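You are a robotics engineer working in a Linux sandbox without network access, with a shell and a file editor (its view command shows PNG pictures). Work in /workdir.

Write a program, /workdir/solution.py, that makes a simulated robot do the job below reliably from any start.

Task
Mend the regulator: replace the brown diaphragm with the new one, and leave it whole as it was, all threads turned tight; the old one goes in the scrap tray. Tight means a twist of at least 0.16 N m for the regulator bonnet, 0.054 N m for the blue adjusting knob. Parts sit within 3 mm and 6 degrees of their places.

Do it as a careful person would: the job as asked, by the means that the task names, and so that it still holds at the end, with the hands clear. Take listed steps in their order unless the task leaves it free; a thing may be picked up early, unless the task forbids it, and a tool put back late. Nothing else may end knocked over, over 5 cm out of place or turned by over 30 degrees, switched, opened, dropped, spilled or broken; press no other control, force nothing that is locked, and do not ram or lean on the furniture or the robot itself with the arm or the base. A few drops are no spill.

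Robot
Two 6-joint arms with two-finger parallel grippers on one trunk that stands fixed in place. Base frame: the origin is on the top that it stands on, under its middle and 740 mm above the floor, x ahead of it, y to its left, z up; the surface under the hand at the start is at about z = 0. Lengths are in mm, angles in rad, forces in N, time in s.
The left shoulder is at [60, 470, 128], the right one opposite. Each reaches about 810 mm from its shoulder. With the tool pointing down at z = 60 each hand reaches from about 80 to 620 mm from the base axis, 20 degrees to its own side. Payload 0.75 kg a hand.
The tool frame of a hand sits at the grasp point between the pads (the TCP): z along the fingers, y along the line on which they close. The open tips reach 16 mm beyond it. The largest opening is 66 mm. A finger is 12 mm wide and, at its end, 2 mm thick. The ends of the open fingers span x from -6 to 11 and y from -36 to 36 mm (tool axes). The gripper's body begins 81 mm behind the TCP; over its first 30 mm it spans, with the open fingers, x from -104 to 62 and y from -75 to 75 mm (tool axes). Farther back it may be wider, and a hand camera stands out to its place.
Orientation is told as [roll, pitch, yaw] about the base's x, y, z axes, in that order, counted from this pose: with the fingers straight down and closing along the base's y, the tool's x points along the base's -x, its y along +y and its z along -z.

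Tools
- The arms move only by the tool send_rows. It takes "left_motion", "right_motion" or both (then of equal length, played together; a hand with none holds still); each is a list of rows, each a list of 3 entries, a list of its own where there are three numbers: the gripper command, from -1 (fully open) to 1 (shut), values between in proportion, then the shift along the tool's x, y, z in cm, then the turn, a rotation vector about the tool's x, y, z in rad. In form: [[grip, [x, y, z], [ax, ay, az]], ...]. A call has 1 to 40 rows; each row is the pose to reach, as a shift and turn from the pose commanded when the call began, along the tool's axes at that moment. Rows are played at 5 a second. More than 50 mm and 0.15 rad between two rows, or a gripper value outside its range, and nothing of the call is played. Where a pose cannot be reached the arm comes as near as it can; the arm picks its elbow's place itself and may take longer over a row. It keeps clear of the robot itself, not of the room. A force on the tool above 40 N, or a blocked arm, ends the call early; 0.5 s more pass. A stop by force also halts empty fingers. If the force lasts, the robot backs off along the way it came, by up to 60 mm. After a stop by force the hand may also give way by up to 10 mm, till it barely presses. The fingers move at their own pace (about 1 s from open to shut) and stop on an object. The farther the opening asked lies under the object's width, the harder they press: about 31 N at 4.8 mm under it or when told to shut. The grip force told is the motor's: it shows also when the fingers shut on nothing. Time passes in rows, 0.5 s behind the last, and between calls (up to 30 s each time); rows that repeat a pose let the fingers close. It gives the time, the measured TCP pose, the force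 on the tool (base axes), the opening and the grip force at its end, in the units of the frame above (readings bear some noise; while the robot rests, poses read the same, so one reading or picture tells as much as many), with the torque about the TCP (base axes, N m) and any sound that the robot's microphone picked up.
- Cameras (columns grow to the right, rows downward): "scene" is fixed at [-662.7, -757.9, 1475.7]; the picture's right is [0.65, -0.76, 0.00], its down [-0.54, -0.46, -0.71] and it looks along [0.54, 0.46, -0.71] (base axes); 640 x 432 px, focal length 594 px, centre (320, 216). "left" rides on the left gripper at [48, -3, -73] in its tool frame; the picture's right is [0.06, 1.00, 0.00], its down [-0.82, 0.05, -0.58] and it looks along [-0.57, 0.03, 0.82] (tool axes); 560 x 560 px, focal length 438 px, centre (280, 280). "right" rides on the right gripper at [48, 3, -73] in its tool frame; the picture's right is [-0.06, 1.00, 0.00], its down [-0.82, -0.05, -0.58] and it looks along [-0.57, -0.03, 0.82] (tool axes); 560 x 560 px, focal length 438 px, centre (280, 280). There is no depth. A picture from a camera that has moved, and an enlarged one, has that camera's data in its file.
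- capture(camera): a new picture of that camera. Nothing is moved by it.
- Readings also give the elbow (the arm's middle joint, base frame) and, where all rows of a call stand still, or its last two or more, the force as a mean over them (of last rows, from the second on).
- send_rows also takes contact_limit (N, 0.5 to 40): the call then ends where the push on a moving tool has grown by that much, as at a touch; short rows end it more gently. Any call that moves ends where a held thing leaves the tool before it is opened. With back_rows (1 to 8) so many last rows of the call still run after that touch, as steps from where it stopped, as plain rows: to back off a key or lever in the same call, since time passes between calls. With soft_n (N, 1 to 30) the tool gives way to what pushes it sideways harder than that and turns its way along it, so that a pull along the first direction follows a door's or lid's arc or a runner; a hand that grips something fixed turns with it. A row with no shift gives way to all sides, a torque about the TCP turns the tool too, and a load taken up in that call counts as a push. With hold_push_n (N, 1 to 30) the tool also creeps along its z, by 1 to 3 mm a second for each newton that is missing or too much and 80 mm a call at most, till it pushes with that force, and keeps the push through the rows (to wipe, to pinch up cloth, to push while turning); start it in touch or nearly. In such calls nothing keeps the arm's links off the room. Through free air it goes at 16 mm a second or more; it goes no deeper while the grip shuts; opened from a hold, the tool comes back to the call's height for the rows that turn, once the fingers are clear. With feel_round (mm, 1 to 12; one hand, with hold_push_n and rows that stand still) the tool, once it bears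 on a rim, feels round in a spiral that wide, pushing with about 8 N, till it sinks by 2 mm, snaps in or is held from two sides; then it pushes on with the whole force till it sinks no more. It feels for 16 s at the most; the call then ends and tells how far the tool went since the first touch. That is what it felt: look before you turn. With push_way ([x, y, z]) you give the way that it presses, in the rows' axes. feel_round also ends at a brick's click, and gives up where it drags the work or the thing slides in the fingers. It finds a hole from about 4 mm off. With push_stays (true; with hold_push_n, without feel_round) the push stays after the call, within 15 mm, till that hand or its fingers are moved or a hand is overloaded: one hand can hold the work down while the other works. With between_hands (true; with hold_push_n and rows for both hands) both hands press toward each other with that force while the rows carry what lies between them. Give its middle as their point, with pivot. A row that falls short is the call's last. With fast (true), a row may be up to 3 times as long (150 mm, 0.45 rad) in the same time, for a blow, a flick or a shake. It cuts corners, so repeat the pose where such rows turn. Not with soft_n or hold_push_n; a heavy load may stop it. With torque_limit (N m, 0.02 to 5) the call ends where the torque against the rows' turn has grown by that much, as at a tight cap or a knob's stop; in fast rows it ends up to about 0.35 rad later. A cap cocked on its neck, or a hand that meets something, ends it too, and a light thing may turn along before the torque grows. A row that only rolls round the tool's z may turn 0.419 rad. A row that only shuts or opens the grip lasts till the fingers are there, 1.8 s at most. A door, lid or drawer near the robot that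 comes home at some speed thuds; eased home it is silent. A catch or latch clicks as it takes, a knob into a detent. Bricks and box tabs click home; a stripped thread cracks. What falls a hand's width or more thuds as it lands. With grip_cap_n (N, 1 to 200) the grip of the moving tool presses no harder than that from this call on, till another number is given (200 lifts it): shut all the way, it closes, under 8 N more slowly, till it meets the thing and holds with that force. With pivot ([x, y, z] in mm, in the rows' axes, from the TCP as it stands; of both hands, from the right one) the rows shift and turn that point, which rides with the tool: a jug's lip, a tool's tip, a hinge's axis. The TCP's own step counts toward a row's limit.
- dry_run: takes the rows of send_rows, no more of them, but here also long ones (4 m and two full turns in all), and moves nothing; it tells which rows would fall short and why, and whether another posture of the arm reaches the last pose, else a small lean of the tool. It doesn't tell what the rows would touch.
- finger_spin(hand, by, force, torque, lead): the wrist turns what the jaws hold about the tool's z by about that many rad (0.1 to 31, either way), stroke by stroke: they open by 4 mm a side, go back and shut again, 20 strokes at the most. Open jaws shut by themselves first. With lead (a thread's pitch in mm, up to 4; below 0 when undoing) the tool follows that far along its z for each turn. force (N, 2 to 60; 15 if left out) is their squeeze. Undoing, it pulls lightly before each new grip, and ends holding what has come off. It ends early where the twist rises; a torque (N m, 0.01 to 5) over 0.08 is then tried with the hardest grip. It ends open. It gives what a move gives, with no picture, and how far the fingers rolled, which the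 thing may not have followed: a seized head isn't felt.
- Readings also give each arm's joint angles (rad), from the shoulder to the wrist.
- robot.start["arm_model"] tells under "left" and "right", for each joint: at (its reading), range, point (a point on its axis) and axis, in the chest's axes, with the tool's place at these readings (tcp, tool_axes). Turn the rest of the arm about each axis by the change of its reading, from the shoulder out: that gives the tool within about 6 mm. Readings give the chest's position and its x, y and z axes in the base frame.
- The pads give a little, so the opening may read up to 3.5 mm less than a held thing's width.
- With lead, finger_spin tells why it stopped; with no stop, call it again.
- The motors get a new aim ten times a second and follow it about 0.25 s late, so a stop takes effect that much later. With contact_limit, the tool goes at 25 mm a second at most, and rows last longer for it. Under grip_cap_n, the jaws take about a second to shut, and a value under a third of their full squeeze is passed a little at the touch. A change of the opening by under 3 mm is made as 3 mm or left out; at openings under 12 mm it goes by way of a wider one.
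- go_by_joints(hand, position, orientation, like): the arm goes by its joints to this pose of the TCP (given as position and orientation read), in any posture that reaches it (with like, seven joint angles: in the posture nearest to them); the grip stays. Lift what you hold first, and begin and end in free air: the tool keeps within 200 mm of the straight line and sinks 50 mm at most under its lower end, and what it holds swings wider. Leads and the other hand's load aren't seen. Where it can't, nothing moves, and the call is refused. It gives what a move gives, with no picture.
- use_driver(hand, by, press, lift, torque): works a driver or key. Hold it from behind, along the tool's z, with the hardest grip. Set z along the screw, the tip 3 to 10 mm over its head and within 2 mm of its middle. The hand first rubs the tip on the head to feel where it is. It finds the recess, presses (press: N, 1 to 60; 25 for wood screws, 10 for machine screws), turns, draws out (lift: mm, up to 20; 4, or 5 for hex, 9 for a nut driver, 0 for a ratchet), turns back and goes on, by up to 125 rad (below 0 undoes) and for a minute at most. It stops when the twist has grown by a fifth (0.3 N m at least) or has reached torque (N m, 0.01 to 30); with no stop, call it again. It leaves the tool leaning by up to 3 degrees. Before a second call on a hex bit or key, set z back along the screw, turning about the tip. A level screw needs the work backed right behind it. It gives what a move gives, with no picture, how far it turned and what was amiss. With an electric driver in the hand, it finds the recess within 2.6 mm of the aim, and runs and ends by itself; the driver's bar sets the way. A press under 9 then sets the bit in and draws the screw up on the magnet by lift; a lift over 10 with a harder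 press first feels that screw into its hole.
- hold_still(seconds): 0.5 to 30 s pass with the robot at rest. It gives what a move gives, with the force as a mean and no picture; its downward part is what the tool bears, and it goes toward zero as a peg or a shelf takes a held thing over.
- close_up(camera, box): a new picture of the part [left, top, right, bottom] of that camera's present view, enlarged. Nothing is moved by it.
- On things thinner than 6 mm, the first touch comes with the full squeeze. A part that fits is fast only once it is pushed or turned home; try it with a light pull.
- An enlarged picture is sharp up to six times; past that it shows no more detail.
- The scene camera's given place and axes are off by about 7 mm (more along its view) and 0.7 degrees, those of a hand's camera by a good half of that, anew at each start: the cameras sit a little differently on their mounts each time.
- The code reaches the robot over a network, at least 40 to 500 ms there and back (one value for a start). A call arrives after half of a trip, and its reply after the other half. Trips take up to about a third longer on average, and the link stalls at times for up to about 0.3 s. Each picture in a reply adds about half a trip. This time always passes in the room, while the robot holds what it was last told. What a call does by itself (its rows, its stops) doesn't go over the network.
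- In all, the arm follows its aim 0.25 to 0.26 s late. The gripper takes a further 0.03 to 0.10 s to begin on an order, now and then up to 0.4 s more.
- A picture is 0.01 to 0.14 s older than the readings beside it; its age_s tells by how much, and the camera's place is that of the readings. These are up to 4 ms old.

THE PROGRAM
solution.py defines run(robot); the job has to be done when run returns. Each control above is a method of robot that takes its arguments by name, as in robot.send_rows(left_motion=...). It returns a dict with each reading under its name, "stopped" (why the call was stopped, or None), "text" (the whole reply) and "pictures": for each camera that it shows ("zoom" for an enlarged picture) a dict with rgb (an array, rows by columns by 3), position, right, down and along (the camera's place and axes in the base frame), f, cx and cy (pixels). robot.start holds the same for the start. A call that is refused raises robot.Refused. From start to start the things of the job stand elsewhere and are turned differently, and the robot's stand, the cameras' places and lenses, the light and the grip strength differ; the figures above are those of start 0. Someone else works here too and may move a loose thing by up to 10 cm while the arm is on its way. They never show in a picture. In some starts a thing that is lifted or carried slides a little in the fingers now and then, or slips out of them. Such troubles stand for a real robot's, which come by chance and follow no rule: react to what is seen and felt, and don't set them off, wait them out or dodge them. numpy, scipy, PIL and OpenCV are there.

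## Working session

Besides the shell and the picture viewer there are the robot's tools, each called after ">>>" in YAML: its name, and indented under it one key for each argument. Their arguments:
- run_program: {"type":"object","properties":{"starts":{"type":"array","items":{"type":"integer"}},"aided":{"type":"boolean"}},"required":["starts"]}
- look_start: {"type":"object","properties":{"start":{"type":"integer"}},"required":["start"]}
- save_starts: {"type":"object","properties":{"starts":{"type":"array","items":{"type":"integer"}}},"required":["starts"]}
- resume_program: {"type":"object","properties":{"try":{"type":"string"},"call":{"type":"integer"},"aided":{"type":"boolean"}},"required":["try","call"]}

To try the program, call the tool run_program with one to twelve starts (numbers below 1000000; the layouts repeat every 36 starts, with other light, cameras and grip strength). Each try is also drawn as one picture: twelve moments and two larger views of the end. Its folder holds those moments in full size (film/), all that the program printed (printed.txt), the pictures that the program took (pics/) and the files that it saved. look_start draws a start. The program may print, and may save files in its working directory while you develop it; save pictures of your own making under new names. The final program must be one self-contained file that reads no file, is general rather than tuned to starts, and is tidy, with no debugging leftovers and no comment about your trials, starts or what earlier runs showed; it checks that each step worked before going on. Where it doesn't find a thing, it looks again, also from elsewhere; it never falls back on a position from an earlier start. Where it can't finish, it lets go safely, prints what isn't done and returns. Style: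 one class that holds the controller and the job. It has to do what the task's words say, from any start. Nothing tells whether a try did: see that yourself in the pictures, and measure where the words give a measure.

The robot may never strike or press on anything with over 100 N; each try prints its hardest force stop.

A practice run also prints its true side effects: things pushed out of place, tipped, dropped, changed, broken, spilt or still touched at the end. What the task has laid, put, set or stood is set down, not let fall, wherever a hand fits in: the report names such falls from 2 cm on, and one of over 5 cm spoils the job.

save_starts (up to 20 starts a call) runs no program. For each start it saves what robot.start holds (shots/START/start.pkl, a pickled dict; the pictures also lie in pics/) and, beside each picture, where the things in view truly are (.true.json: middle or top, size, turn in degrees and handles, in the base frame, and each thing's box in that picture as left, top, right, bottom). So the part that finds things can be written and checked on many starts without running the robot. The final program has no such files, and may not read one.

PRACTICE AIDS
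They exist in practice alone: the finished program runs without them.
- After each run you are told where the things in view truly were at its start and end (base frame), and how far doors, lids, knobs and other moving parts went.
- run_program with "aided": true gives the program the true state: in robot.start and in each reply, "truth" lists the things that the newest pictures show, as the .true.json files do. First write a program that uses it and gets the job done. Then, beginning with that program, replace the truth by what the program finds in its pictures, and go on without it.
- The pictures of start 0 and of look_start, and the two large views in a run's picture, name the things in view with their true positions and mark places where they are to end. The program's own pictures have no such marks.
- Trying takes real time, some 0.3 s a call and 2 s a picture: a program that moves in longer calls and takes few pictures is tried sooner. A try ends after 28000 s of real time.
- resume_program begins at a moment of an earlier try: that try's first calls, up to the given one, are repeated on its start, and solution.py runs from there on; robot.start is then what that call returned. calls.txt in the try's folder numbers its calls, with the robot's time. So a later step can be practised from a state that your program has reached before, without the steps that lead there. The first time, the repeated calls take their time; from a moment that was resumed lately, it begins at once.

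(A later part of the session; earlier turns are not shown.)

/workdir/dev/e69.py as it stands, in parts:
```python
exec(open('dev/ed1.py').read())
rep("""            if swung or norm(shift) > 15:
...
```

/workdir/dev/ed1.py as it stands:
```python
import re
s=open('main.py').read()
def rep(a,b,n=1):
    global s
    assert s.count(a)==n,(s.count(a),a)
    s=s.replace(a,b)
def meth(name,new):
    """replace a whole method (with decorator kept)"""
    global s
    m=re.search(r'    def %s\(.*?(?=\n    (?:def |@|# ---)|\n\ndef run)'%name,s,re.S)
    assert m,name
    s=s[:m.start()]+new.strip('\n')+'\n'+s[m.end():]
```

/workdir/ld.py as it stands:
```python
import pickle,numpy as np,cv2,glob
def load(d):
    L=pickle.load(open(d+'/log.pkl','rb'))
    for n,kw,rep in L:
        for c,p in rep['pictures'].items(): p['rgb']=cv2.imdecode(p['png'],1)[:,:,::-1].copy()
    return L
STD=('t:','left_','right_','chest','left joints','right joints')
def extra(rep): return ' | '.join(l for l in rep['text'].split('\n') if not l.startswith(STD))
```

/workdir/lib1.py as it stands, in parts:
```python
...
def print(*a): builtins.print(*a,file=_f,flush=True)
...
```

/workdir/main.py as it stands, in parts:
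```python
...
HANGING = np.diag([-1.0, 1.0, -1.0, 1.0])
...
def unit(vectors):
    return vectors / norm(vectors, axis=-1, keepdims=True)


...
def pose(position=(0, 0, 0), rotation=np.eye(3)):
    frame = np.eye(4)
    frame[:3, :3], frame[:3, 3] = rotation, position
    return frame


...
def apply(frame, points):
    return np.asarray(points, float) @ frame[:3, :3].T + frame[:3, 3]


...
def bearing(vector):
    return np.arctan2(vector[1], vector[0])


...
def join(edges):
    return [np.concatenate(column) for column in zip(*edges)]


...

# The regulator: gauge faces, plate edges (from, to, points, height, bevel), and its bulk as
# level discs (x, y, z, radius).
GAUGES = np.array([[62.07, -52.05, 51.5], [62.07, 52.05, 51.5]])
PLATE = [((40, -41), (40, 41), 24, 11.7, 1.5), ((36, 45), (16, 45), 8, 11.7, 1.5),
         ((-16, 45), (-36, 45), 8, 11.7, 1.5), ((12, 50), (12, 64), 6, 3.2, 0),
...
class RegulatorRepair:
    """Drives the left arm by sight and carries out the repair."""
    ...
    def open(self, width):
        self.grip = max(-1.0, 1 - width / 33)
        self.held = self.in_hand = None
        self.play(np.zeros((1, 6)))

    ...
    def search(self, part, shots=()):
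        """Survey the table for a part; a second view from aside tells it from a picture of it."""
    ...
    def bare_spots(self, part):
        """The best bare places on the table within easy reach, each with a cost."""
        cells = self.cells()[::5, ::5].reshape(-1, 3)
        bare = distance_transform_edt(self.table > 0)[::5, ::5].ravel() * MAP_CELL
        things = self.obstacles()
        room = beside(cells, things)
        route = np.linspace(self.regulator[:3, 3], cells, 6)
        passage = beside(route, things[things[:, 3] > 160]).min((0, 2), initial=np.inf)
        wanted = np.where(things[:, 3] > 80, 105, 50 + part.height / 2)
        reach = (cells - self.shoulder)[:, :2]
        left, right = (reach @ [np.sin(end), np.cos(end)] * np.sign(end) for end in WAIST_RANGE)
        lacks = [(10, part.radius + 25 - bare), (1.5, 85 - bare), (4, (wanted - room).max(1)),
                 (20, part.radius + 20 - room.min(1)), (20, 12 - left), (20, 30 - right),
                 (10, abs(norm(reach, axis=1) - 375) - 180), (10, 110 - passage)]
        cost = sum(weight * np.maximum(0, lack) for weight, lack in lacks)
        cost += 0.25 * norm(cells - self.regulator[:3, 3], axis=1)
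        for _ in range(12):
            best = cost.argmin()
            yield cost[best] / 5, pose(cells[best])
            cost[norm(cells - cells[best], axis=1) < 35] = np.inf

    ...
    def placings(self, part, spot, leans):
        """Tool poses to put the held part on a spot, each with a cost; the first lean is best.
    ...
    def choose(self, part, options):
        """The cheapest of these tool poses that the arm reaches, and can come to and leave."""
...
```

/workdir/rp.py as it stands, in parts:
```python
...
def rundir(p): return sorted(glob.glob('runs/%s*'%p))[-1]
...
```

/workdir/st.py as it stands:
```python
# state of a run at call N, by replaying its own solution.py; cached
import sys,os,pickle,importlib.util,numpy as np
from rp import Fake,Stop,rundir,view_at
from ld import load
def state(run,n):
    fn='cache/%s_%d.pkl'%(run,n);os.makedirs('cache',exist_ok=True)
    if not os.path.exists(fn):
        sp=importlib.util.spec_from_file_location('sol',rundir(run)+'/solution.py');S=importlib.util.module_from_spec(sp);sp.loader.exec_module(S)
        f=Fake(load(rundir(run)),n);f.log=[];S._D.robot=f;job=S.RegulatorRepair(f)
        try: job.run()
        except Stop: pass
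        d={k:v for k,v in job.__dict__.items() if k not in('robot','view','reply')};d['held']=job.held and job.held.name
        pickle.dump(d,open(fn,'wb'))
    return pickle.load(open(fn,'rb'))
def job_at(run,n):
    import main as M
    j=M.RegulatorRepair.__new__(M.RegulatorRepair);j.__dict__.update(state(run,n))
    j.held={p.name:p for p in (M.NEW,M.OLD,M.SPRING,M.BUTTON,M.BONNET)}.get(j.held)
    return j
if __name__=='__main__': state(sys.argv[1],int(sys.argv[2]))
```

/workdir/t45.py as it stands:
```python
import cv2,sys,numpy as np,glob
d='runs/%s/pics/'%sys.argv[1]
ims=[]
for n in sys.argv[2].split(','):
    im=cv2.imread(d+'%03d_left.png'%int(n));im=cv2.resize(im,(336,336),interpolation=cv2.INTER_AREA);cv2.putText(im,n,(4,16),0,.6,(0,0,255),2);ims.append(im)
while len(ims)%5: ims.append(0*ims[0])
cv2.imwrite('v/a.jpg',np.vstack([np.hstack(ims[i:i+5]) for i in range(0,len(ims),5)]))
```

>>> run_program:
  starts: [1043,1044,1045,1046,1047,1048,1049,1050,1051,1052,1053,1054]

```text
start 1043: the program ran to its end; ended at 1013 s after 556 calls; force stops 0; side effects: none; picture: runs/062_start1043/film.png
truly, at the start (base frame, mm): new diaphragm middle [163.0, 91.0, 9.0], turned 132.0 degrees; regulator bonnet middle [200.0, 220.0, 84.0], turned -90.0 degrees; blue adjusting knob middle [200.0, 220.0, 129.0], turned -90.0 degrees; scrap tray top [226.0, -100.0, 4.0], turned -72.0 degrees; leaflet middle [442.0, 168.0, 133.0], turned -94.0 degrees; red hose plug middle [318.0, -460.0, 9.0], turned -90.0 degrees; red hose middle [225.0, -387.0, 5.0]; red hose plug middle [318.0, -315.0, 9.0], turned -90.0 degrees; hose chart middle [580.0, -550.0, 148.0], turned -90.0 degrees; blue hose plug middle [318.0, -255.0, 9.0], turned -90.0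 degrees; work gloves middle [468.0, 626.0, 13.0], turned -170.0 degrees
truly, at the end (base frame, mm): regulator bonnet middle [200.0, 220.0, 84.0], turned -15.0 degrees; blue adjusting knob middle [200.0, 220.0, 129.0], turned -15.0 degrees; brown diaphragm middle [227.0, -100.0, 13.0], turned 142.0 degrees; scrap tray top [226.0, -100.0, 4.0], turned -72.0 degrees; leaflet middle [442.0, 168.0, 133.0], turned -94.0 degrees; red hose plug middle [318.0, -460.0, 9.0], turned -90.0 degrees; red hose middle [225.0, -387.0, 5.0]; red hose plug middle [318.0, -315.0, 9.0], turned -90.0 degrees; hose chart middle [580.0, -550.0, 148.0], turned -90.0 degrees; blue hose plug middle [318.0, -255.0, 9.0], turned -90.0 degrees; scrap tray middle [226.0, -100.0, 15.0], turned -72.0 degrees
The regulator is mended.

start 1044: the program ran to its end; ended at 984 s after 595 calls; force stops 0; side effects: none; picture: runs/062_start1044/film.png
truly, at the start (base frame, mm): new diaphragm middle [216.0, 168.0, 9.0], turned -62.0 degrees; regulator bonnet middle [200.0, 320.0, 84.0], turned -90.0 degrees; blue adjusting knob middle [200.0, 320.0, 129.0], turned -90.0 degrees; scrap tray top [198.0, 29.0, 4.0], turned -55.0 degrees; leaflet middle [476.0, 249.0, 133.0], turned -101.0 degrees; red hose plug middle [318.0, -360.0, 9.0], turned -90.0 degrees; hose chart middle [580.0, -450.0, 148.0], turned -90.0 degrees; red hose middle [225.0, -287.0, 5.0]; work gloves middle [468.0, 726.0, 13.0], turned -170.0 degrees; red hose plug middle [318.0, -215.0, 9.0], turned -90.0 degrees; blue hose plug middle [318.0, -155.0, 9.0], turned -90.0 degrees
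truly, at the end (base frame, mm): regulator bonnet middle [200.0, 320.0, 84.0], turned -31.0 degrees; blue adjusting knob middle [200.0, 320.0, 129.0], turned -31.0 degrees; brown diaphragm middle [197.0, 28.0, 13.0], turned 144.0 degrees; scrap tray top [198.0, 29.0, 4.0], turned -55.0 degrees; leaflet middle [476.0, 249.0, 133.0], turned -101.0 degrees; red hose plug middle [318.0, -360.0, 9.0], turned -90.0 degrees; hose chart middle [580.0, -450.0, 148.0], turned -90.0 degrees; red hose middle [225.0, -287.0, 5.0]; scrap tray middle [198.0, 29.0, 15.0], turned -55.0 degrees; red hose plug middle [318.0, -215.0, 9.0], turned -90.0 degrees; blue hose plug middle [318.0, -155.0, 9.0], turned -90.0 degrees
The regulator is mended.

start 1045: the program ran to its end; ended at 915 s after 603 calls; force stops 0; side effects: none; picture: runs/062_start1045/film.png
truly, at the start (base frame, mm): new diaphragm middle [147.0, 52.0, 9.0], turned -131.0 degrees; regulator bonnet middle [250.0, 70.0, 84.0], turned -90.0 degrees; blue adjusting knob middle [250.0, 70.0, 129.0], turned -90.0 degrees; scrap tray top [314.0, -83.0, 4.0], turned -82.0 degrees; scrap tray middle [314.0, -83.0, 15.0], turned -82.0 degrees; leaflet middle [513.0, 117.0, 133.0], turned -95.0 degrees
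truly, at the end (base frame, mm): regulator bonnet middle [250.0, 70.0, 84.0], turned -109.0 degrees; blue adjusting knob middle [250.0, 70.0, 129.0], turned -109.0 degrees; brown diaphragm middle [316.0, -85.0, 13.0], turned 159.0 degrees; scrap tray top [314.0, -83.0, 4.0], turned -82.0 degrees; red hose middle [275.0, -537.0, 5.0]; red hose plug middle [368.0, -465.0, 9.0], turned -90.0 degrees; blue hose plug middle [368.0, -405.0, 9.0], turned -90.0 degrees; scrap tray middle [314.0, -83.0, 15.0], turned -82.0 degrees; red hose plug middle [368.0, -610.0, 9.0], turned -90.0 degrees; leaflet middle [513.0, 117.0, 133.0], turned -95.0 degrees
The regulator is mended.

start 1046: the program ran to its end; ended at 1119 s after 639 calls; force stops 0; side effects: none; picture: runs/062_start1046/film.png
truly, at the start (base frame, mm): new diaphragm middle [36.0, 145.0, 9.0], turned -128.0 degrees; regulator bonnet middle [150.0, 320.0, 84.0], turned -90.0 degrees; blue adjusting knob middle [150.0, 320.0, 129.0], turned -90.0 degrees; scrap tray top [272.0, 44.0, 4.0], turned -80.0 degrees; leaflet middle [384.0, 376.0, 133.0], turned -77.0 degrees; hose chart middle [530.0, -450.0, 148.0], turned -90.0 degrees; red hose plug middle [268.0, -360.0, 9.0], turned -90.0 degrees; red hose middle [175.0, -287.0, 5.0]; red hose plug middle [268.0, -215.0, 9.0], turned -90.0 degrees; work gloves middle [418.0, 726.0, 13.0], turned -170.0 degrees; blue hose plug middle [268.0, -155.0, 9.0], turned -90.0 degrees
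truly, at the end (base frame, mm): regulator bonnet middle [150.0, 320.0, 84.0], turned 86.0 degrees; blue adjusting knob middle [150.0, 320.0, 129.0], turned 86.0 degrees; brown diaphragm middle [274.0, 42.0, 13.0], turned -108.0 degrees; scrap tray top [272.0, 44.0, 4.0], turned -80.0 degrees; leaflet middle [384.0, 376.0, 133.0], turned -77.0 degrees; hose chart middle [530.0, -450.0, 148.0], turned -90.0 degrees; red hose plug middle [268.0, -360.0, 9.0], turned -90.0 degrees; red hose middle [175.0, -287.0, 5.0]; scrap tray middle [272.0, 44.0, 15.0], turned -80.0 degrees; red hose plug middle [268.0, -215.0, 9.0], turned -90.0 degrees; blue hose plug middle [268.0, -155.0, 9.0], turned -90.0 degrees
The regulator is mended.

start 1047: the program ran to its end; ended at 1040 s after 568 calls; force stops 0; side effects: none; picture: runs/062_start1047/film.png
truly, at the start (base frame, mm): new diaphragm middle [278.0, 164.0, 9.0], turned 160.0 degrees; regulator bonnet middle [250.0, 270.0, 84.0], turned -90.0 degrees; blue adjusting knob middle [250.0, 270.0, 129.0], turned -90.0 degrees; scrap tray top [223.0, -16.0, 4.0], turned 138.0 degrees; red hose plug middle [368.0, -410.0, 9.0], turned -90.0 degrees; red hose middle [275.0, -337.0, 5.0]; leaflet middle [491.0, 175.0, 133.0], turned -74.0 degrees; red hose plug middle [368.0, -265.0, 9.0], turned -90.0 degrees; hose chart middle [630.0, -500.0, 148.0], turned -90.0 degrees; work gloves middle [518.0, 676.0, 13.0], turned -170.0 degrees; blue hose plug middle [368.0, -205.0, 9.0], turned -90.0 degrees
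truly, at the end (base frame, mm): regulator bonnet middle [250.0, 270.0, 84.0], turned 51.0 degrees; blue adjusting knob middle [250.0, 270.0, 129.0], turned 51.0 degrees; brown diaphragm middle [227.0, -14.0, 13.0], turned 153.0 degrees; scrap tray top [223.0, -16.0, 4.0], turned 138.0 degrees; leaflet middle [491.0, 175.0, 133.0], turned -74.0 degrees; red hose plug middle [368.0, -410.0, 9.0], turned -90.0 degrees; red hose middle [275.0, -337.0, 5.0]; scrap tray middle [223.0, -16.0, 15.0], turned 138.0 degrees; red hose plug middle [368.0, -265.0, 9.0], turned -90.0 degrees; hose chart middle [630.0, -500.0, 148.0], turned -90.0 degrees; blue hose plug middle [368.0, -205.0, 9.0], turned -90.0 degrees
The regulator is mended.

start 1048: the program ran to its end; ended at 945 s after 544 calls; force stops 0; side effects: none; picture: runs/062_start1048/film.png
truly, at the start (base frame, mm): new diaphragm middle [342.0, -29.0, 9.0], turned 39.0 degrees; regulator bonnet middle [300.0, 120.0, 84.0], turned -90.0 degrees; blue adjusting knob middle [300.0, 120.0, 129.0], turned -90.0 degrees; scrap tray top [218.0, -81.0, 4.0], turned -68.0 degrees; scrap tray middle [218.0, -81.0, 15.0], turned -68.0 degrees; leaflet middle [629.0, 160.0, 133.0], turned -90.0 degrees; blue hose plug middle [418.0, -355.0, 9.0], turned -90.0 degrees
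truly, at the end (base frame, mm): regulator bonnet middle [300.0, 120.0, 84.0], turned -13.0 degrees; blue adjusting knob middle [300.0, 120.0, 129.0], turned -13.0 degrees; brown diaphragm middle [221.0, -82.0, 13.0], turned 81.0 degrees; scrap tray top [218.0, -81.0, 4.0], turned -68.0 degrees; red hose middle [325.0, -487.0, 5.0]; red hose plug middle [418.0, -415.0, 9.0], turned -90.0 degrees; red hose plug middle [418.0, -560.0, 9.0], turned -90.0 degrees; blue hose plug middle [418.0, -355.0, 9.0], turned -90.0 degrees; scrap tray middle [218.0, -81.0, 15.0], turned -68.0 degrees; leaflet middle [629.0, 160.0, 133.0], turned -90.0 degrees
The regulator is mended.

start 1049: the program ran to its end; ended at 1124 s after 686 calls; force stops 0; side effects: none; picture: runs/062_start1049/film.png
truly, at the start (base frame, mm): new diaphragm middle [134.0, 163.0, 9.0], turned 92.0 degrees; regulator bonnet middle [250.0, 270.0, 84.0], turned -90.0 degrees; blue adjusting knob middle [250.0, 270.0, 129.0], turned -90.0 degrees; scrap tray top [264.0, 97.0, 4.0], turned -148.0 degrees; red hose plug middle [368.0, -410.0, 9.0], turned -90.0 degrees; red hose middle [275.0, -337.0, 5.0]; leaflet middle [530.0, 190.0, 133.0], turned -81.0 degrees; red hose plug middle [368.0, -265.0, 9.0], turned -90.0 degrees; hose chart middle [630.0, -500.0, 148.0], turned -90.0 degrees; scrap tray middle [264.0, 97.0, 15.0], turned -148.0 degrees; blue hose plug middle [368.0, -205.0, 9.0], turned -90.0 degrees
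truly, at the end (base frame, mm): regulator bonnet middle [250.0, 270.0, 84.0], turned -31.0 degrees; blue adjusting knob middle [250.0, 270.0, 129.0], turned -31.0 degrees; brown diaphragm middle [266.0, 96.0, 13.0], turned -145.0 degrees; scrap tray top [264.0, 97.0, 4.0], turned -148.0 degrees; scrap tray middle [264.0, 97.0, 15.0], turned -148.0 degrees; red hose plug middle [368.0, -410.0, 9.0], turned -90.0 degrees; leaflet middle [530.0, 190.0, 133.0], turned -81.0 degrees; red hose middle [275.0, -337.0, 5.0]; red hose plug middle [368.0, -265.0, 9.0], turned -90.0 degrees; hose chart middle [630.0, -500.0, 148.0], turned -90.0 degrees; blue hose plug middle [368.0, -205.0, 9.0], turned -90.0 degrees
The regulator is mended.

start 1050: the program ran to its end; ended at 874 s after 530 calls; force stops 0; side effects: none; picture: runs/062_start1050/film.png
truly, at the start (base frame, mm): new diaphragm middle [266.0, 45.0, 9.0], turned -83.0 degrees; regulator bonnet middle [250.0, 270.0, 84.0], turned -90.0 degrees; blue adjusting knob middle [250.0, 270.0, 129.0], turned -90.0 degrees; scrap tray top [51.0, 131.0, 4.0], turned -118.0 degrees; red hose plug middle [368.0, -410.0, 9.0], turned -90.0 degrees; red hose middle [275.0, -337.0, 5.0]; red hose plug middle [368.0, -265.0, 9.0], turned -90.0 degrees; hose chart middle [630.0, -500.0, 148.0], turned -90.0 degrees; blue hose plug middle [368.0, -205.0, 9.0], turned -90.0 degrees; leaflet middle [462.0, 173.0, 133.0], turned -86.0 degrees
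truly, at the end (base frame, mm): regulator bonnet middle [250.0, 270.0, 84.0], turned -11.0 degrees; blue adjusting knob middle [250.0, 270.0, 129.0], turned -11.0 degrees; brown diaphragm middle [53.0, 130.0, 13.0], turned 63.0 degrees; scrap tray top [51.0, 131.0, 4.0], turned -118.0 degrees; leaflet middle [462.0, 173.0, 133.0], turned -86.0 degrees; red hose plug middle [368.0, -410.0, 9.0], turned -90.0 degrees; red hose middle [275.0, -337.0, 5.0]; scrap tray middle [51.0, 131.0, 15.0], turned -118.0 degrees; red hose plug middle [368.0, -265.0, 9.0], turned -90.0 degrees; hose chart middle [630.0, -500.0, 148.0], turned -90.0 degrees; blue hose plug middle [368.0, -205.0, 9.0], turned -90.0 degrees
The regulator is mended.

start 1051: the program ran to its end; ended at 787 s after 358 calls; force stops 0; side effects: none; picture: runs/062_start1051/film.png
truly, at the start (base frame, mm): new diaphragm middle [183.0, 131.0, 9.0], turned 118.0 degrees; regulator bonnet middle [250.0, 220.0, 84.0], turned -90.0 degrees; blue adjusting knob middle [250.0, 220.0, 129.0], turned -90.0 degrees; scrap tray top [171.0, -69.0, 4.0], turned -93.0 degrees; leaflet middle [454.0, 286.0, 133.0], turned -87.0 degrees; red hose plug middle [368.0, -460.0, 9.0], turned -90.0 degrees; red hose middle [275.0, -387.0, 5.0]; work gloves middle [518.0, 626.0, 13.0], turned -170.0 degrees; red hose plug middle [368.0, -315.0, 9.0], turned -90.0 degrees; blue hose plug middle [368.0, -255.0, 9.0], turned -90.0 degrees; hose chart middle [630.0, -550.0, 148.0], turned -90.0 degrees
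truly, at the end (base frame, mm): new diaphragm middle [183.0, 131.0, 9.0], turned 118.0 degrees; green spring middle [250.0, 220.0, 77.0], turned -90.0 degrees; regulator bonnet middle [244.0, 381.0, 32.0], turned -126.0 degrees; blue adjusting knob middle [244.0, 381.0, 80.0], turned -128.0 degrees; brown diaphragm middle [250.0, 220.0, 66.0], turned -90.0 degrees; scrap tray top [171.0, -69.0, 4.0], turned -93.0 degrees; scrap tray middle [171.0, -69.0, 15.0], turned -93.0 degrees; red hose plug middle [368.0, -460.0, 9.0], turned -90.0 degrees; red hose middle [275.0, -387.0, 5.0]; blue hose plug middle [368.0, -255.0, 9.0], turned -90.0 degrees; red hose plug middle [368.0, -315.0, 9.0], turned -90.0 degrees; hose chart middle [630.0, -550.0, 148.0], turned -90.0 degrees; leaflet middle [454.0, 286.0, 133.0], turned -87.0 degrees
Stopped: the place for the spring button is out of reach. Not done: take off the spring button; take out the spring; scrap the brown diaphragm; fit the new diaphragm; put back the spring; put back the spring button; put back and tighten the bonnet; tighten the knob.

start 1052: the program ran to its end; ended at 802 s after 532 calls; force stops 0; side effects: none; picture: runs/062_start1052/film.png
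truly, at the start (base frame, mm): new diaphragm middle [332.0, 93.0, 9.0], turned -124.0 degrees; regulator bonnet middle [300.0, 270.0, 84.0], turned -90.0 degrees; blue adjusting knob middle [300.0, 270.0, 129.0], turned -90.0 degrees; scrap tray top [214.0, 51.0, 4.0], turned -91.0 degrees; red hose plug middle [418.0, -410.0, 9.0], turned -90.0 degrees; red hose middle [325.0, -337.0, 5.0]; leaflet middle [545.0, 211.0, 133.0], turned -101.0 degrees; red hose plug middle [418.0, -265.0, 9.0], turned -90.0 degrees; blue hose plug middle [418.0, -205.0, 9.0], turned -90.0 degrees; scrap tray middle [214.0, 51.0, 15.0], turned -91.0 degrees; hose chart middle [680.0, -500.0, 148.0], turned -90.0 degrees
truly, at the end (base frame, mm): regulator bonnet middle [300.0, 270.0, 84.0], turned -48.0 degrees; blue adjusting knob middle [300.0, 270.0, 129.0], turned -48.0 degrees; brown diaphragm middle [218.0, 50.0, 13.0], turned 155.0 degrees; scrap tray top [214.0, 51.0, 4.0], turned -91.0 degrees; leaflet middle [545.0, 211.0, 133.0], turned -101.0 degrees; red hose plug middle [418.0, -410.0, 9.0], turned -90.0 degrees; scrap tray middle [214.0, 51.0, 15.0], turned -91.0 degrees; red hose middle [325.0, -337.0, 5.0]; red hose plug middle [418.0, -265.0, 9.0], turned -90.0 degrees; blue hose plug middle [418.0, -205.0, 9.0], turned -90.0 degrees; hose chart middle [680.0, -500.0, 148.0], turned -90.0 degrees
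The regulator is mended.

start 1053: the program ran to its end; ended at 989 s after 595 calls; force stops 0; side effects: none; picture: runs/062_start1053/film.png
truly, at the start (base frame, mm): new diaphragm middle [152.0, -41.0, 9.0], turned 156.0 degrees; regulator bonnet middle [200.0, 120.0, 84.0], turned -90.0 degrees; blue adjusting knob middle [200.0, 120.0, 129.0], turned -90.0 degrees; leaflet middle [413.0, 178.0, 133.0], turned -86.0 degrees; red hose plug middle [318.0, -415.0, 9.0], turned -90.0 degrees; red hose plug middle [318.0, -560.0, 9.0], turned -90.0 degrees; red hose middle [225.0, -487.0, 5.0]; blue hose plug middle [318.0, -355.0, 9.0], turned -90.0 degrees; hose chart middle [580.0, -650.0, 148.0], turned -90.0 degrees; work gloves middle [468.0, 526.0, 13.0], turned -170.0 degrees
truly, at the end (base frame, mm): regulator bonnet middle [200.0, 120.0, 84.0], turned 3.0 degrees; blue adjusting knob middle [200.0, 120.0, 129.0], turned 3.0 degrees; leaflet middle [413.0, 178.0, 133.0], turned -86.0 degrees; red hose plug middle [318.0, -415.0, 9.0], turned -90.0 degrees; red hose plug middle [318.0, -560.0, 9.0], turned -90.0 degrees; red hose middle [225.0, -487.0, 5.0]; blue hose plug middle [318.0, -355.0, 9.0], turned -90.0 degrees; scrap tray middle [141.0, -166.0, 15.0], turned -29.0 degrees; hose chart middle [580.0, -650.0, 148.0], turned -90.0 degrees
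The regulator is mended.

start 1054: the program ran to its end; ended at 815 s after 520 calls; force stops 0; side effects: none; picture: runs/062_start1054/film.png
truly, at the start (base frame, mm): new diaphragm middle [148.0, 179.0, 9.0], turned 34.0 degrees; regulator bonnet middle [250.0, 170.0, 84.0], turned -90.0 degrees; blue adjusting knob middle [250.0, 170.0, 129.0], turned -90.0 degrees; scrap tray top [298.0, -147.0, 4.0], turned -107.0 degrees; work gloves middle [518.0, 576.0, 13.0], turned -170.0 degrees; red hose middle [275.0, -437.0, 5.0]; red hose plug middle [368.0, -510.0, 9.0], turned -90.0 degrees; leaflet middle [439.0, 195.0, 133.0], turned -99.0 degrees; red hose plug middle [368.0, -365.0, 9.0], turned -90.0 degrees; blue hose plug middle [368.0, -305.0, 9.0], turned -90.0 degrees; hose chart middle [630.0, -600.0, 148.0], turned -90.0 degrees
truly, at the end (base frame, mm): regulator bonnet middle [250.0, 170.0, 84.0], turned -33.0 degrees; blue adjusting knob middle [250.0, 170.0, 129.0], turned -33.0 degrees; brown diaphragm middle [301.0, -152.0, 13.0], turned 165.0 degrees; scrap tray top [298.0, -148.0, 4.0], turned -107.0 degrees; leaflet middle [439.0, 195.0, 133.0], turned -99.0 degrees; red hose middle [275.0, -437.0, 5.0]; red hose plug middle [368.0, -510.0, 9.0], turned -90.0 degrees; red hose plug middle [368.0, -365.0, 9.0], turned -90.0 degrees; blue hose plug middle [368.0, -305.0, 9.0], turned -90.0 degrees; scrap tray middle [298.0, -148.0, 15.0], turned -107.0 degrees; hose chart middle [630.0, -600.0, 148.0], turned -90.0 degrees
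The regulator is mended.
```

View /workdir/runs/062_start1051/film.png

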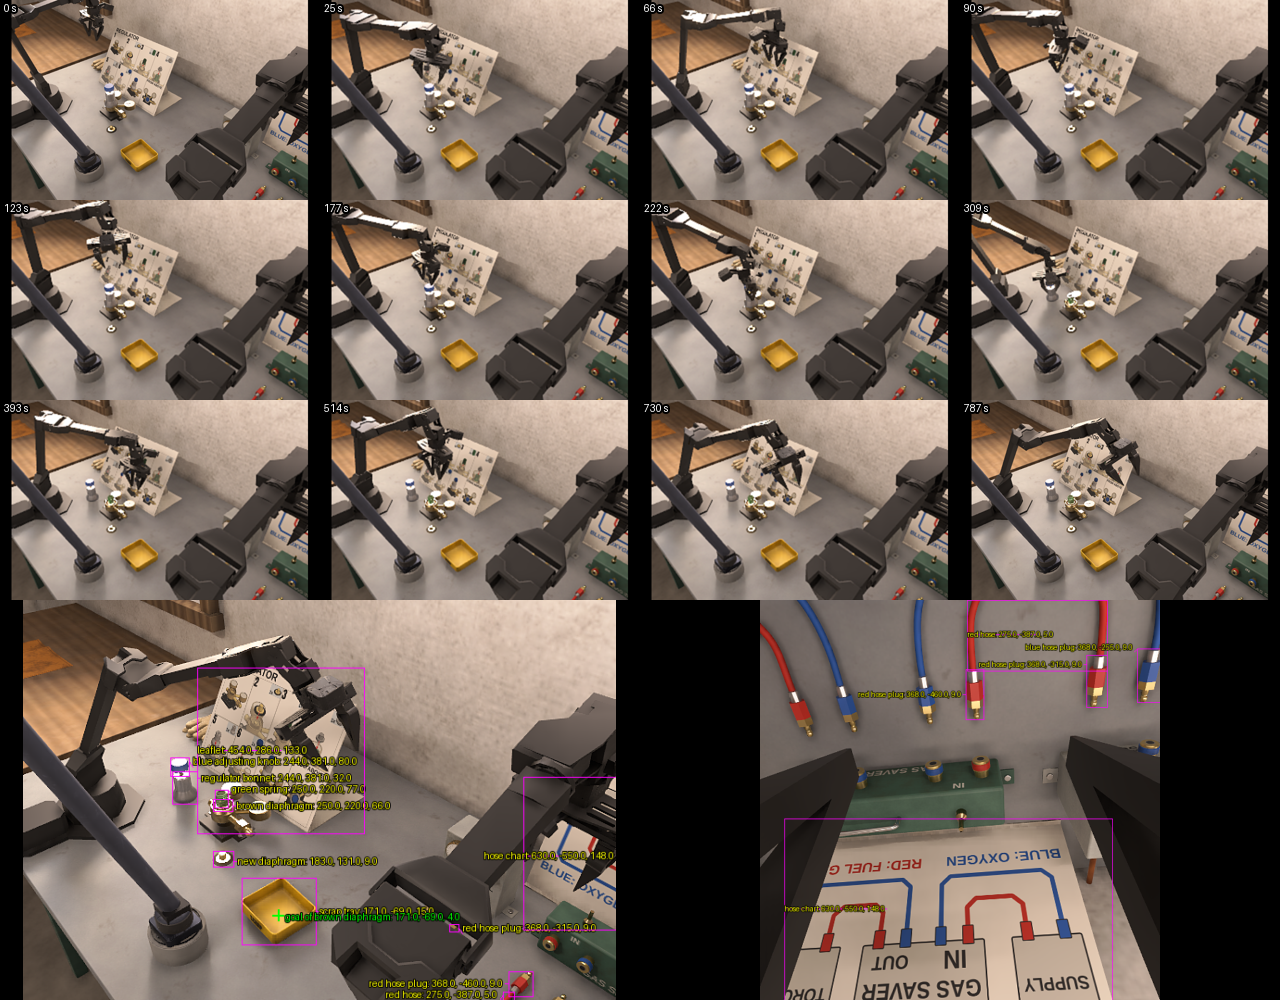

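```bash
cd /workdir && ls runs/062_start1051 runs/062_start1051/pics | head -20; ls runs/062_start1051/pics | grep -c png; sed -n 1,3p runs/062_start1051/calls.txt; awk '/capture/{n++; printf "%d:%d ", n, $1}' runs/062_start1051/calls.txt; echo; sed -n 190,225p runs/062_start1051/calls.txt | cut -c1-150
```

```text
runs/062_start1051:
calls.txt
film
film.png
pics
printed.txt
solution.py

runs/062_start1051/pics:
000_left.json
000_left.png
000_right.json
000_right.png
000_scene.json
000_scene.png
007_left.json
007_left.png
013_left.json
013_left.png
020_left.json
66
1 0.8 s go_by_joints
2 0.9 s dry_run
3 4.3 s send_rows
1:6 2:11 3:16 4:19 5:24 6:29 7:34 8:37 9:42 10:45 11:50 12:53 13:58 14:64 15:67 16:70 17:73 18:78 19:83 20:86 21:89 22:92 23:97 24:102 25:105 26:111 27:129 28:158 29:161 30:172 31:175 32:186 33:195 34:198 35:200 36:202 37:214 38:217 39:225 40:233 41:236 42:239 43:244 44:251 45:260 46:269 47:272 48:275 49:280 50:287 51:296 52:301 53:304 54:309 55:312 56:321 57:326 58:331 59:336 60:341 61:346 62:351 63:356 
190 320.6 s send_rows
191 320.6 s dry_run
192 325.2 s send_rows
193 325.3 s dry_run
194 329.9 s send_rows
195 329.9 s capture
196 332.1 s send_rows
197 332.9 s send_rows
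198 333.0 s capture
199 334.5 s send_rows
200 334.6 s capture
201 336.3 s send_rows
202 336.3 s capture
203 337.6 s dry_run
204 337.8 s dry_run
205 341.5 s send_rows
206 341.6 s dry_run
207 343.0 s send_rows
208 344.4 s send_rows
209 345.1 s send_rows
210 346.1 s dry_run
211 347.3 s send_rows
212 347.4 s dry_run
213 350.8 s send_rows
214 350.9 s capture
215 352.9 s send_rows
216 354.3 s send_rows
217 354.4 s capture
218 373.3 s send_rows
219 374.5 s dry_run
220 374.8 s dry_run
221 378.8 s send_rows
222 378.9 s dry_run
223 382.6 s send_rows
224 384.6 s send_rows
225 384.6 s capture
```

```bash
cd /workdir && ls runs/062_start1051/pics | grep left.png | sed 's/_left.png//' | tr '\n' ' '; python t45.py 062_start1051 201,203,215,218,226,234,237,240,244,245,252,261,270,273,276
```

```text
000 007 013 020 024 030 036 042 046 052 055 062 066 072 080 083 087 090 096 102 106 109 113 119 125 128 135 156 189 192 205 208 220 230 233 235 237 250 253 262 271 274 278 283 291 300 310 314 318 323 330 340 345 349 355 358 367 373 378 384 389 394 400 405 [ WARN:0@0.010] global loadsave.cpp:275 findDecoder imread_('runs/062_start1051/pics/201_left.png'): can't open/read file: check file path/integrity
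Traceback (most recent call last):
  File "/workdir/t45.py", line 5, in <module>
    im=cv2.imread(d+'%03d_left.png'%int(n));im=cv2.resize(im,(336,336),interpolation=cv2.INTER_AREA);cv2.putText(im,n,(4,16),0,.6,(0,0,255),2);ims.append(im)
                                               ~~~~~~~~~~^^^^^^^^^^^^^^^^^^^^^^^^^^^^^^^^^^^^^^^^^^^
cv2.error: OpenCV(4.12.0) /io/opencv/modules/imgproc/src/resize.cpp:4208: error: (-215:Assertion failed) !ssize.empty() in function 'resize'
```

View /workdir/v/a.jpg

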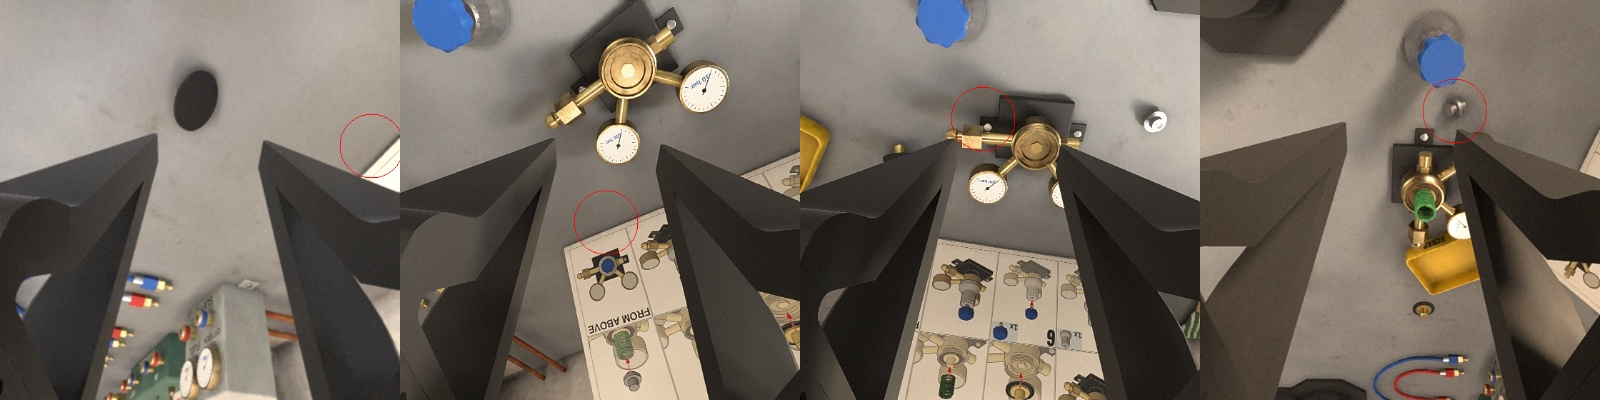

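```bash
cd /workdir && python t45.py 062_start1051 235,237,250,253,262,271,274,278,283,291,300,310,314,318,323
```

```text
(no output)
```

View /workdir/v/a.jpg

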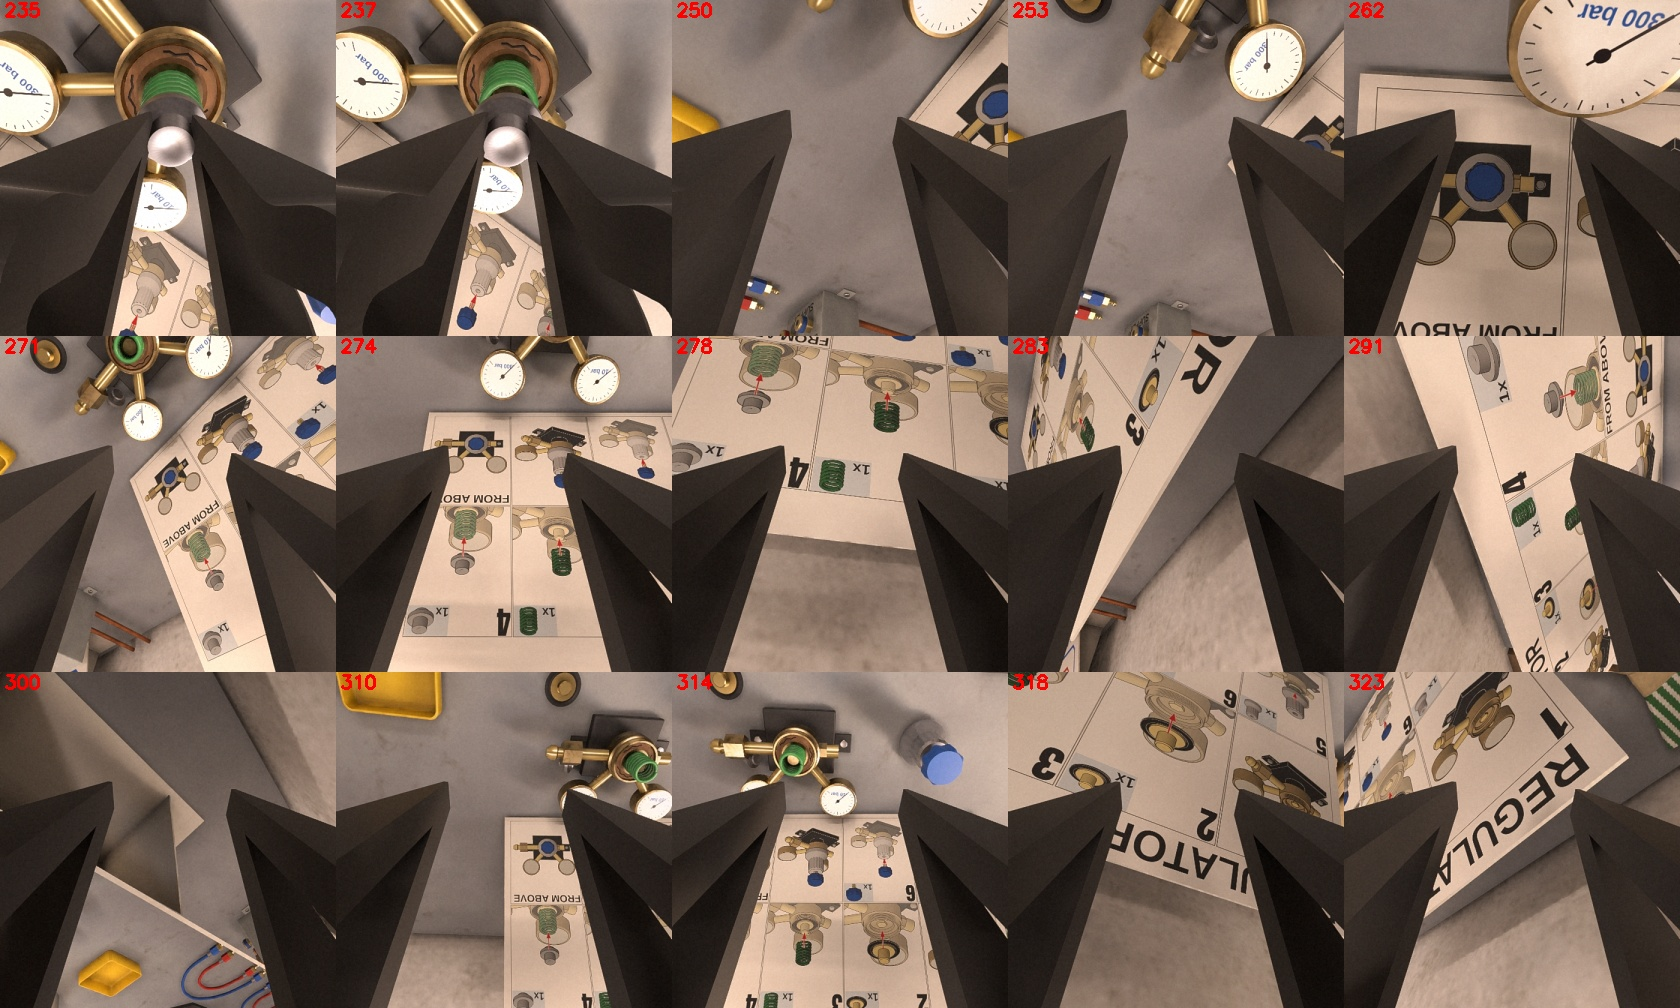

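```bash
cd /workdir && cat sm.sh; for d in runs/0[2-5]*_start*; do f=$d/dbg.txt; [ -f $f ] || continue; grep -q INJECT $f && continue; grep -q "INJECT\|_carry\|_follow" $d/solution.py && continue; n=$(grep -c "inspect -> False" $f); [ $n -gt 0 ] && echo "$d $n $(grep -m1 -B12 'inspect -> False' $f | grep TRUE | tail -1 | cut -c1-110) | $(grep -m1 -i 'mended\|Stopped' $d/printed.txt | cut -c1-30)"; done 2>/dev/null | sed -E 's/  */ /g' | head -40
```

```text
# short summary of trouble in a batch
for r in runs/$1*; do echo -n "${r#runs/}: "; grep -E '> (relocate)|< .*-> False|stopped|as far as|leant|fall short|heard|inspect -> False|left the|Error' $r/dbg.txt | grep -v "torque\|twist" | sed -E 's/  */ /g; s/ t=[0-9.]+//; s/ (g|None) / /; s/diaphragm//; s/\(shot.*//; s/\(the readings.*//' | cut -c1-50 | tr '\n' ';' | cut -c1-${2:-500}; echo; done | grep -v '^$'
runs/033_start9 1 | Stopped: the bonnet could not 
runs/038_start63 1 89 TRUE new diaphragm [229.0, 244.0, 9.0] tilt 0 [0.0, 18.0] | The regulator is mended.
runs/040_start72 2 150 TRUE spring button [202.0, 318.0, 102.0] tilt 41 [83.0, 122.0] | Stopped: the spring could not 
runs/040_start80 1 163 TRUE spring button [270.0, 418.0, 10.0] tilt 0 [0.0, 20.0] | Stopped: the spring could not 
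runs/041_start83 2 500 TRUE spring button [201.0, 319.0, 97.0] tilt 0 [87.0, 107.0] | The regulator is mended.
runs/049_start14 1 413 TRUE spring button [249.0, 387.0, 10.0] tilt 0 [0.0, 20.0] | The regulator is mended.
runs/049_start63 1 134 TRUE new diaphragm [194.0, 214.0, 9.0] tilt 0 [0.0, 18.0] | The regulator is mended.
runs/050_start90 1 418 TRUE spring button [271.0, 16.0, 12.0] tilt 120 [-9.0, 32.0] | The regulator is mended.
runs/050_start94 1 187 TRUE blue adjusting knob [267.0, 351.0, 80.0] tilt 0 [60.0, 100.0] | The regulator is mended.
```

```bash
cd /workdir && for r in 038_start63 040_start72 040_start80 041_start83 049_start14 049_start63 050_start90 050_start94; do c=$(grep -m1 "inspect -> False" runs/$r/dbg.txt | awk '{print $1}'); echo "== $r"; awk -v c=$c '$1>=c-14 && $1<=c' runs/$r/dbg.txt | grep -i "TRUE \|left the\|leaves\|heard\|thud" | grep -v -- "-> True" | sed -E 's/  */ /g; s/\.[0-9]//g' | cut -c1-90 | tail -6; done; sed -n 203,216p runs/062_start1051/calls.txt | tr '\n' ';'; sed -n 186,205p runs/053_start1034/calls.txt | tr '\n' ';'
```

```text
== 038_start63
 84 TRUE new diaphragm [299, -132, 168] tilt 15 [151, 185]
 85 TRUE new diaphragm [241, 159, 174] tilt 4 [163, 185]
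 86 TRUE new diaphragm [223, 242, 174] tilt 1 [165, 184]
 87 TRUE new diaphragm [229, 244, 36] tilt 1 [27, 45]
 89 !! stopped in row 6 (left hand): the held thing left the tool; the commanded pose is n
 89 TRUE new diaphragm [229, 244, 9] tilt 0 [0, 18]
== 040_start72
 148 TRUE green spring [199, 322, 96] tilt 0 [80, 112]
 148 TRUE spring button [199, 321, 116] tilt 0 [106, 126]
 149 TRUE green spring [199, 321, 96] tilt 0 [80, 112]
 150 !! stopped in row 5 (left hand): the held thing left the tool; the commanded pose is 
 150 TRUE green spring [201, 320, 77] tilt 0 [61, 93]
 150 TRUE spring button [202, 318, 102] tilt 41 [83, 122]
== 040_start80
 158 TRUE spring button [267, 425, 104] tilt 32 [85, 122]
 159 TRUE spring button [270, 426, 40] tilt 32 [21, 58]
 160 TRUE spring button [270, 425, 39] tilt 32 [21, 58]
 161 TRUE spring button [271, 425, 12] tilt 32 [-6, 31]
 162 TRUE spring button [270, 425, 12] tilt 32 [-6, 31]
 163 TRUE spring button [270, 418, 10] tilt 0 [0, 20]
== 041_start83
 498 TRUE green spring [202, 320, 77] tilt 0 [61, 93]
 498 TRUE spring button [202, 319, 97] tilt 2 [87, 108]
 499 TRUE green spring [201, 320, 77] tilt 0 [61, 93]
 499 TRUE spring button [201, 319, 97] tilt 2 [87, 108]
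 500 TRUE green spring [202, 320, 77] tilt 0 [61, 93]
 500 TRUE spring button [201, 319, 97] tilt 0 [87, 107]
== 049_start14
 410 TRUE green spring [302, 327, 28] tilt 0 [12, 44]
 413 !! stopped in row 9 (left hand): the held thing left the tool; the commanded pose is 
 413 TRUE green spring [298, 378, 13] tilt 90 [-5, 31]
 413 TRUE spring button [249, 387, 10] tilt 0 [0, 20]
== 049_start63
 128 TRUE new diaphragm [299, -128, 180] tilt 15 [163, 197]
 130 TRUE new diaphragm [245, 50, 176] tilt 6 [163, 188]
 131 TRUE new diaphragm [245, 51, 175] tilt 6 [163, 188]
 132 TRUE new diaphragm [196, 213, 175] tilt 1 [166, 184]
 134 !! stopped in row 14 (left hand): the held thing left the tool; the commanded pose is
 134 TRUE new diaphragm [194, 214, 9] tilt 0 [0, 18]
== 050_start90
 415 TRUE spring button [255, 8, 19] tilt 0 [9, 29]
 416 TRUE spring button [255, 8, 20] tilt 0 [9, 30]
 418 !! stopped in row 10 (left hand): the held thing left the tool; the commanded pose is
 418 TRUE spring button [271, 16, 12] tilt 120 [-9, 32]
== 050_start94
 182 TRUE regulator bonnet [260, 343, 38] tilt 13 [0, 76]
 182 TRUE blue adjusting knob [255, 333, 85] tilt 13 [60, 109]
 185 TRUE regulator bonnet [264, 347, 37] tilt 10 [-1, 74]
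 185 TRUE blue adjusting knob [259, 340, 84] tilt 10 [60, 108]
 187 TRUE regulator bonnet [267, 351, 32] tilt 0 [0, 64]
 187 TRUE blue adjusting knob [267, 351, 80] tilt 0 [60, 100]
203 337.6 s dry_run;204 337.8 s dry_run;205 341.5 s send_rows;206 341.6 s dry_run;207 343.0 s send_rows;208 344.4 s send_rows;209 345.1 s send_rows;210 346.1 s dry_run;211 347.3 s send_rows;212 347.4 s dry_run;213 350.8 s send_rows;214 350.9 s capture;215 352.9 s send_rows;216 354.3 s send_rows;186 340.5 s send_rows;187 340.7 s capture;188 341.2 s dry_run;189 344.1 s send_rows;190 344.4 s capture;191 345.6 s dry_run;192 347.3 s send_rows;193 347.6 s dry_run;194 351.6 s send_rows;195 351.8 s dry_run;196 355.6 s send_rows;197 355.8 s dry_run;198 359.0 s send_rows;199 359.2 s capture;200 359.8 s dry_run;201 363.2 s send_rows;202 363.4 s capture;203 365.0 s send_rows;204 366.4 s send_rows;205 367.5 s send_rows;
```

```bash
cd /workdir && nproc && cat > t51.py <<'EOF'
# offline: where the three parts would be parked
import sys,re,importlib,numpy as np
from multiprocessing import Pool
import st
sys.path.insert(0,'old')
def one(a):
    run,mod=a;M=importlib.import_module(mod)
    c=int(re.search(r'^ *(\d+) +> back_off_knob',open(st.rundir(run)+'/dbg.txt').read(),re.M)[1])
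    j=M.RegulatorRepair.__new__(M.RegulatorRepair);j.__dict__.update(st.state(run,c));j.admits=lambda c:True
    out='%s reg %s'%(run[-3:],j.regulator[:2,3].round())
    for p in (M.BONNET,M.BUTTON,M.SPRING):
        j.held=p;j.in_hand=M.pose(M.PADS)@M.HANGING@M.pose(-p.pinch*M.UP)
        o=[(c+m,t) for c,s in j.bare_spots(p) for m,t in j.placings(p,s,[0.0])]
        t=j.choose(p,o);pl=t@j.in_hand;j.places[p.name]=pl;l=M.apply(M.inv(j.regulator),pl[:3,3])
        out+=' | %4.0f° %3.0f c%2.0f'%(np.degrees(M.bearing(l)),M.norm(l),[c for c,u in o if u is t][0])
    return out
if __name__=='__main__':
    runs=['058_start%d'%n for n in range(200,212)]+['059_start%d'%n for n in range(212,224)]
    with Pool(4) as P:
        R=[P.map(one,[(r,m) for r in runs]) for m in sys.argv[1:]]
    for rows in zip(*R): print(rows[0]+''.join('   ||'+r.split('|',1)[1] for r in rows[1:]))
EOF
cat > dev/e70.py <<'EOF'
exec(open('dev/ed1.py').read())
rep("""        lacks = [(10, part.radius + 25 - bare), (1.5, 85 - bare), (4, (wanted - room).max(1)),
                 (20, part.radius + 20 - room.min(1)), (20, 12 - left), (20, 30 - right),
                 (10, abs(norm(reach, axis=1) - 375) - 180), (10, 110 - passage)]
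""","""        crossing = unit(apply(inv(self.regulator), cells)) @ FITTINGS
        lacks = [(10, part.radius + 25 - bare), (1.5, 85 - bare), (4, (wanted - room).max(1)),
                 (20, part.radius + 20 - room.min(1)), (20, 12 - left), (20, 30 - right),
                 (10, abs(norm(reach, axis=1) - 375) - 180), (10, 110 - passage),
                 (200, np.minimum(crossing, 0) + 0.35)]
""")
rep('''        """The best bare places on the table within easy reach, each with a cost."""
''','''        """The best bare places on the table within easy reach, each with a cost.

        Places to which the way leads over the gauges or the inlet come last.
        """
''')
rep("""# The regulator: gauge faces, plate edges (from, to, points, height, bevel), and its bulk as
# level discs (x, y, z, radius).
""","""# The regulator: gauge faces, the side on which they and the inlet stand out, plate edges (from,
# to, points, height, bevel), and its bulk as level discs (x, y, z, radius).
""")
rep("""PLATE = [((40""","""FITTINGS = np.array([0.92, -0.39, 0.0])
PLATE = [((40""")
open('main.py','w').write(s)
EOF
python dev/e70.py; OMP_NUM_THREADS=1 timeout 560 python t51.py main_062 main 2>&1 | grep -v "^Stopped\|calls\|mended" | tail -26
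```

```text
2
```

```bash
cd /workdir && ls -t cache | head -30 | tr '\n' ' '; free -g | head -2; sed -i 's/Pool(4)/Pool(2)/' t51.py; OMP_NUM_THREADS=1 timeout 570 python t51.py main_062 main 2>&1 | tail -26
```

```text
059_start223_106.pkl 059_start221_106.pkl 059_start219_106.pkl 059_start222_106.pkl 059_start220_105.pkl 059_start217_111.pkl 059_start218_111.pkl 059_start215_106.pkl 059_start213_107.pkl 059_start216_107.pkl 058_start211_106.pkl 059_start214_168.pkl 059_start212_168.pkl 058_start209_126.pkl 058_start210_108.pkl 058_start201_122.pkl 058_start203_103.pkl 058_start205_115.pkl 058_start208_108.pkl 058_start200_160.pkl 058_start202_104.pkl 058_start206_104.pkl 058_start204_106.pkl 059_start219_430.pkl 059_start213_386.pkl 059_start223_333.pkl 057_start204_412.pkl 057_start206_225.pkl 057_start205_250.pkl 057_start202_234.pkl                total        used        free      shared  buff/cache   available
Mem:               3           0           3           0           0           3
multiprocessing.pool.RemoteTraceback: 
"""
Traceback (most recent call last):
  File "/workdir/t51.py", line 8, in one
    c=int(re.search(r'^ *(\d+) +> back_off_knob',open(st.rundir(run)+'/dbg.txt').read(),re.M)[1])
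          ~~~~~~~~~~~~~~~~~~~~~~~~~~~~~~~~~~~~~~~~~~~~~~~~~~~~~~~~~~~~~~~~~~~~~~~~~~~~~~~~~~~^^^
TypeError: 'NoneType' object is not subscriptable
"""

The above exception was the direct cause of the following exception:

Traceback (most recent call last):
  File "/workdir/t51.py", line 20, in <module>
    R=[P.map(one,[(r,m) for r in runs]) for m in sys.argv[1:]]
       ~~~~~^^^^^^^^^^^^^^^^^^^^^^^^^^^
TypeError: 'NoneType' object is not subscriptable
```

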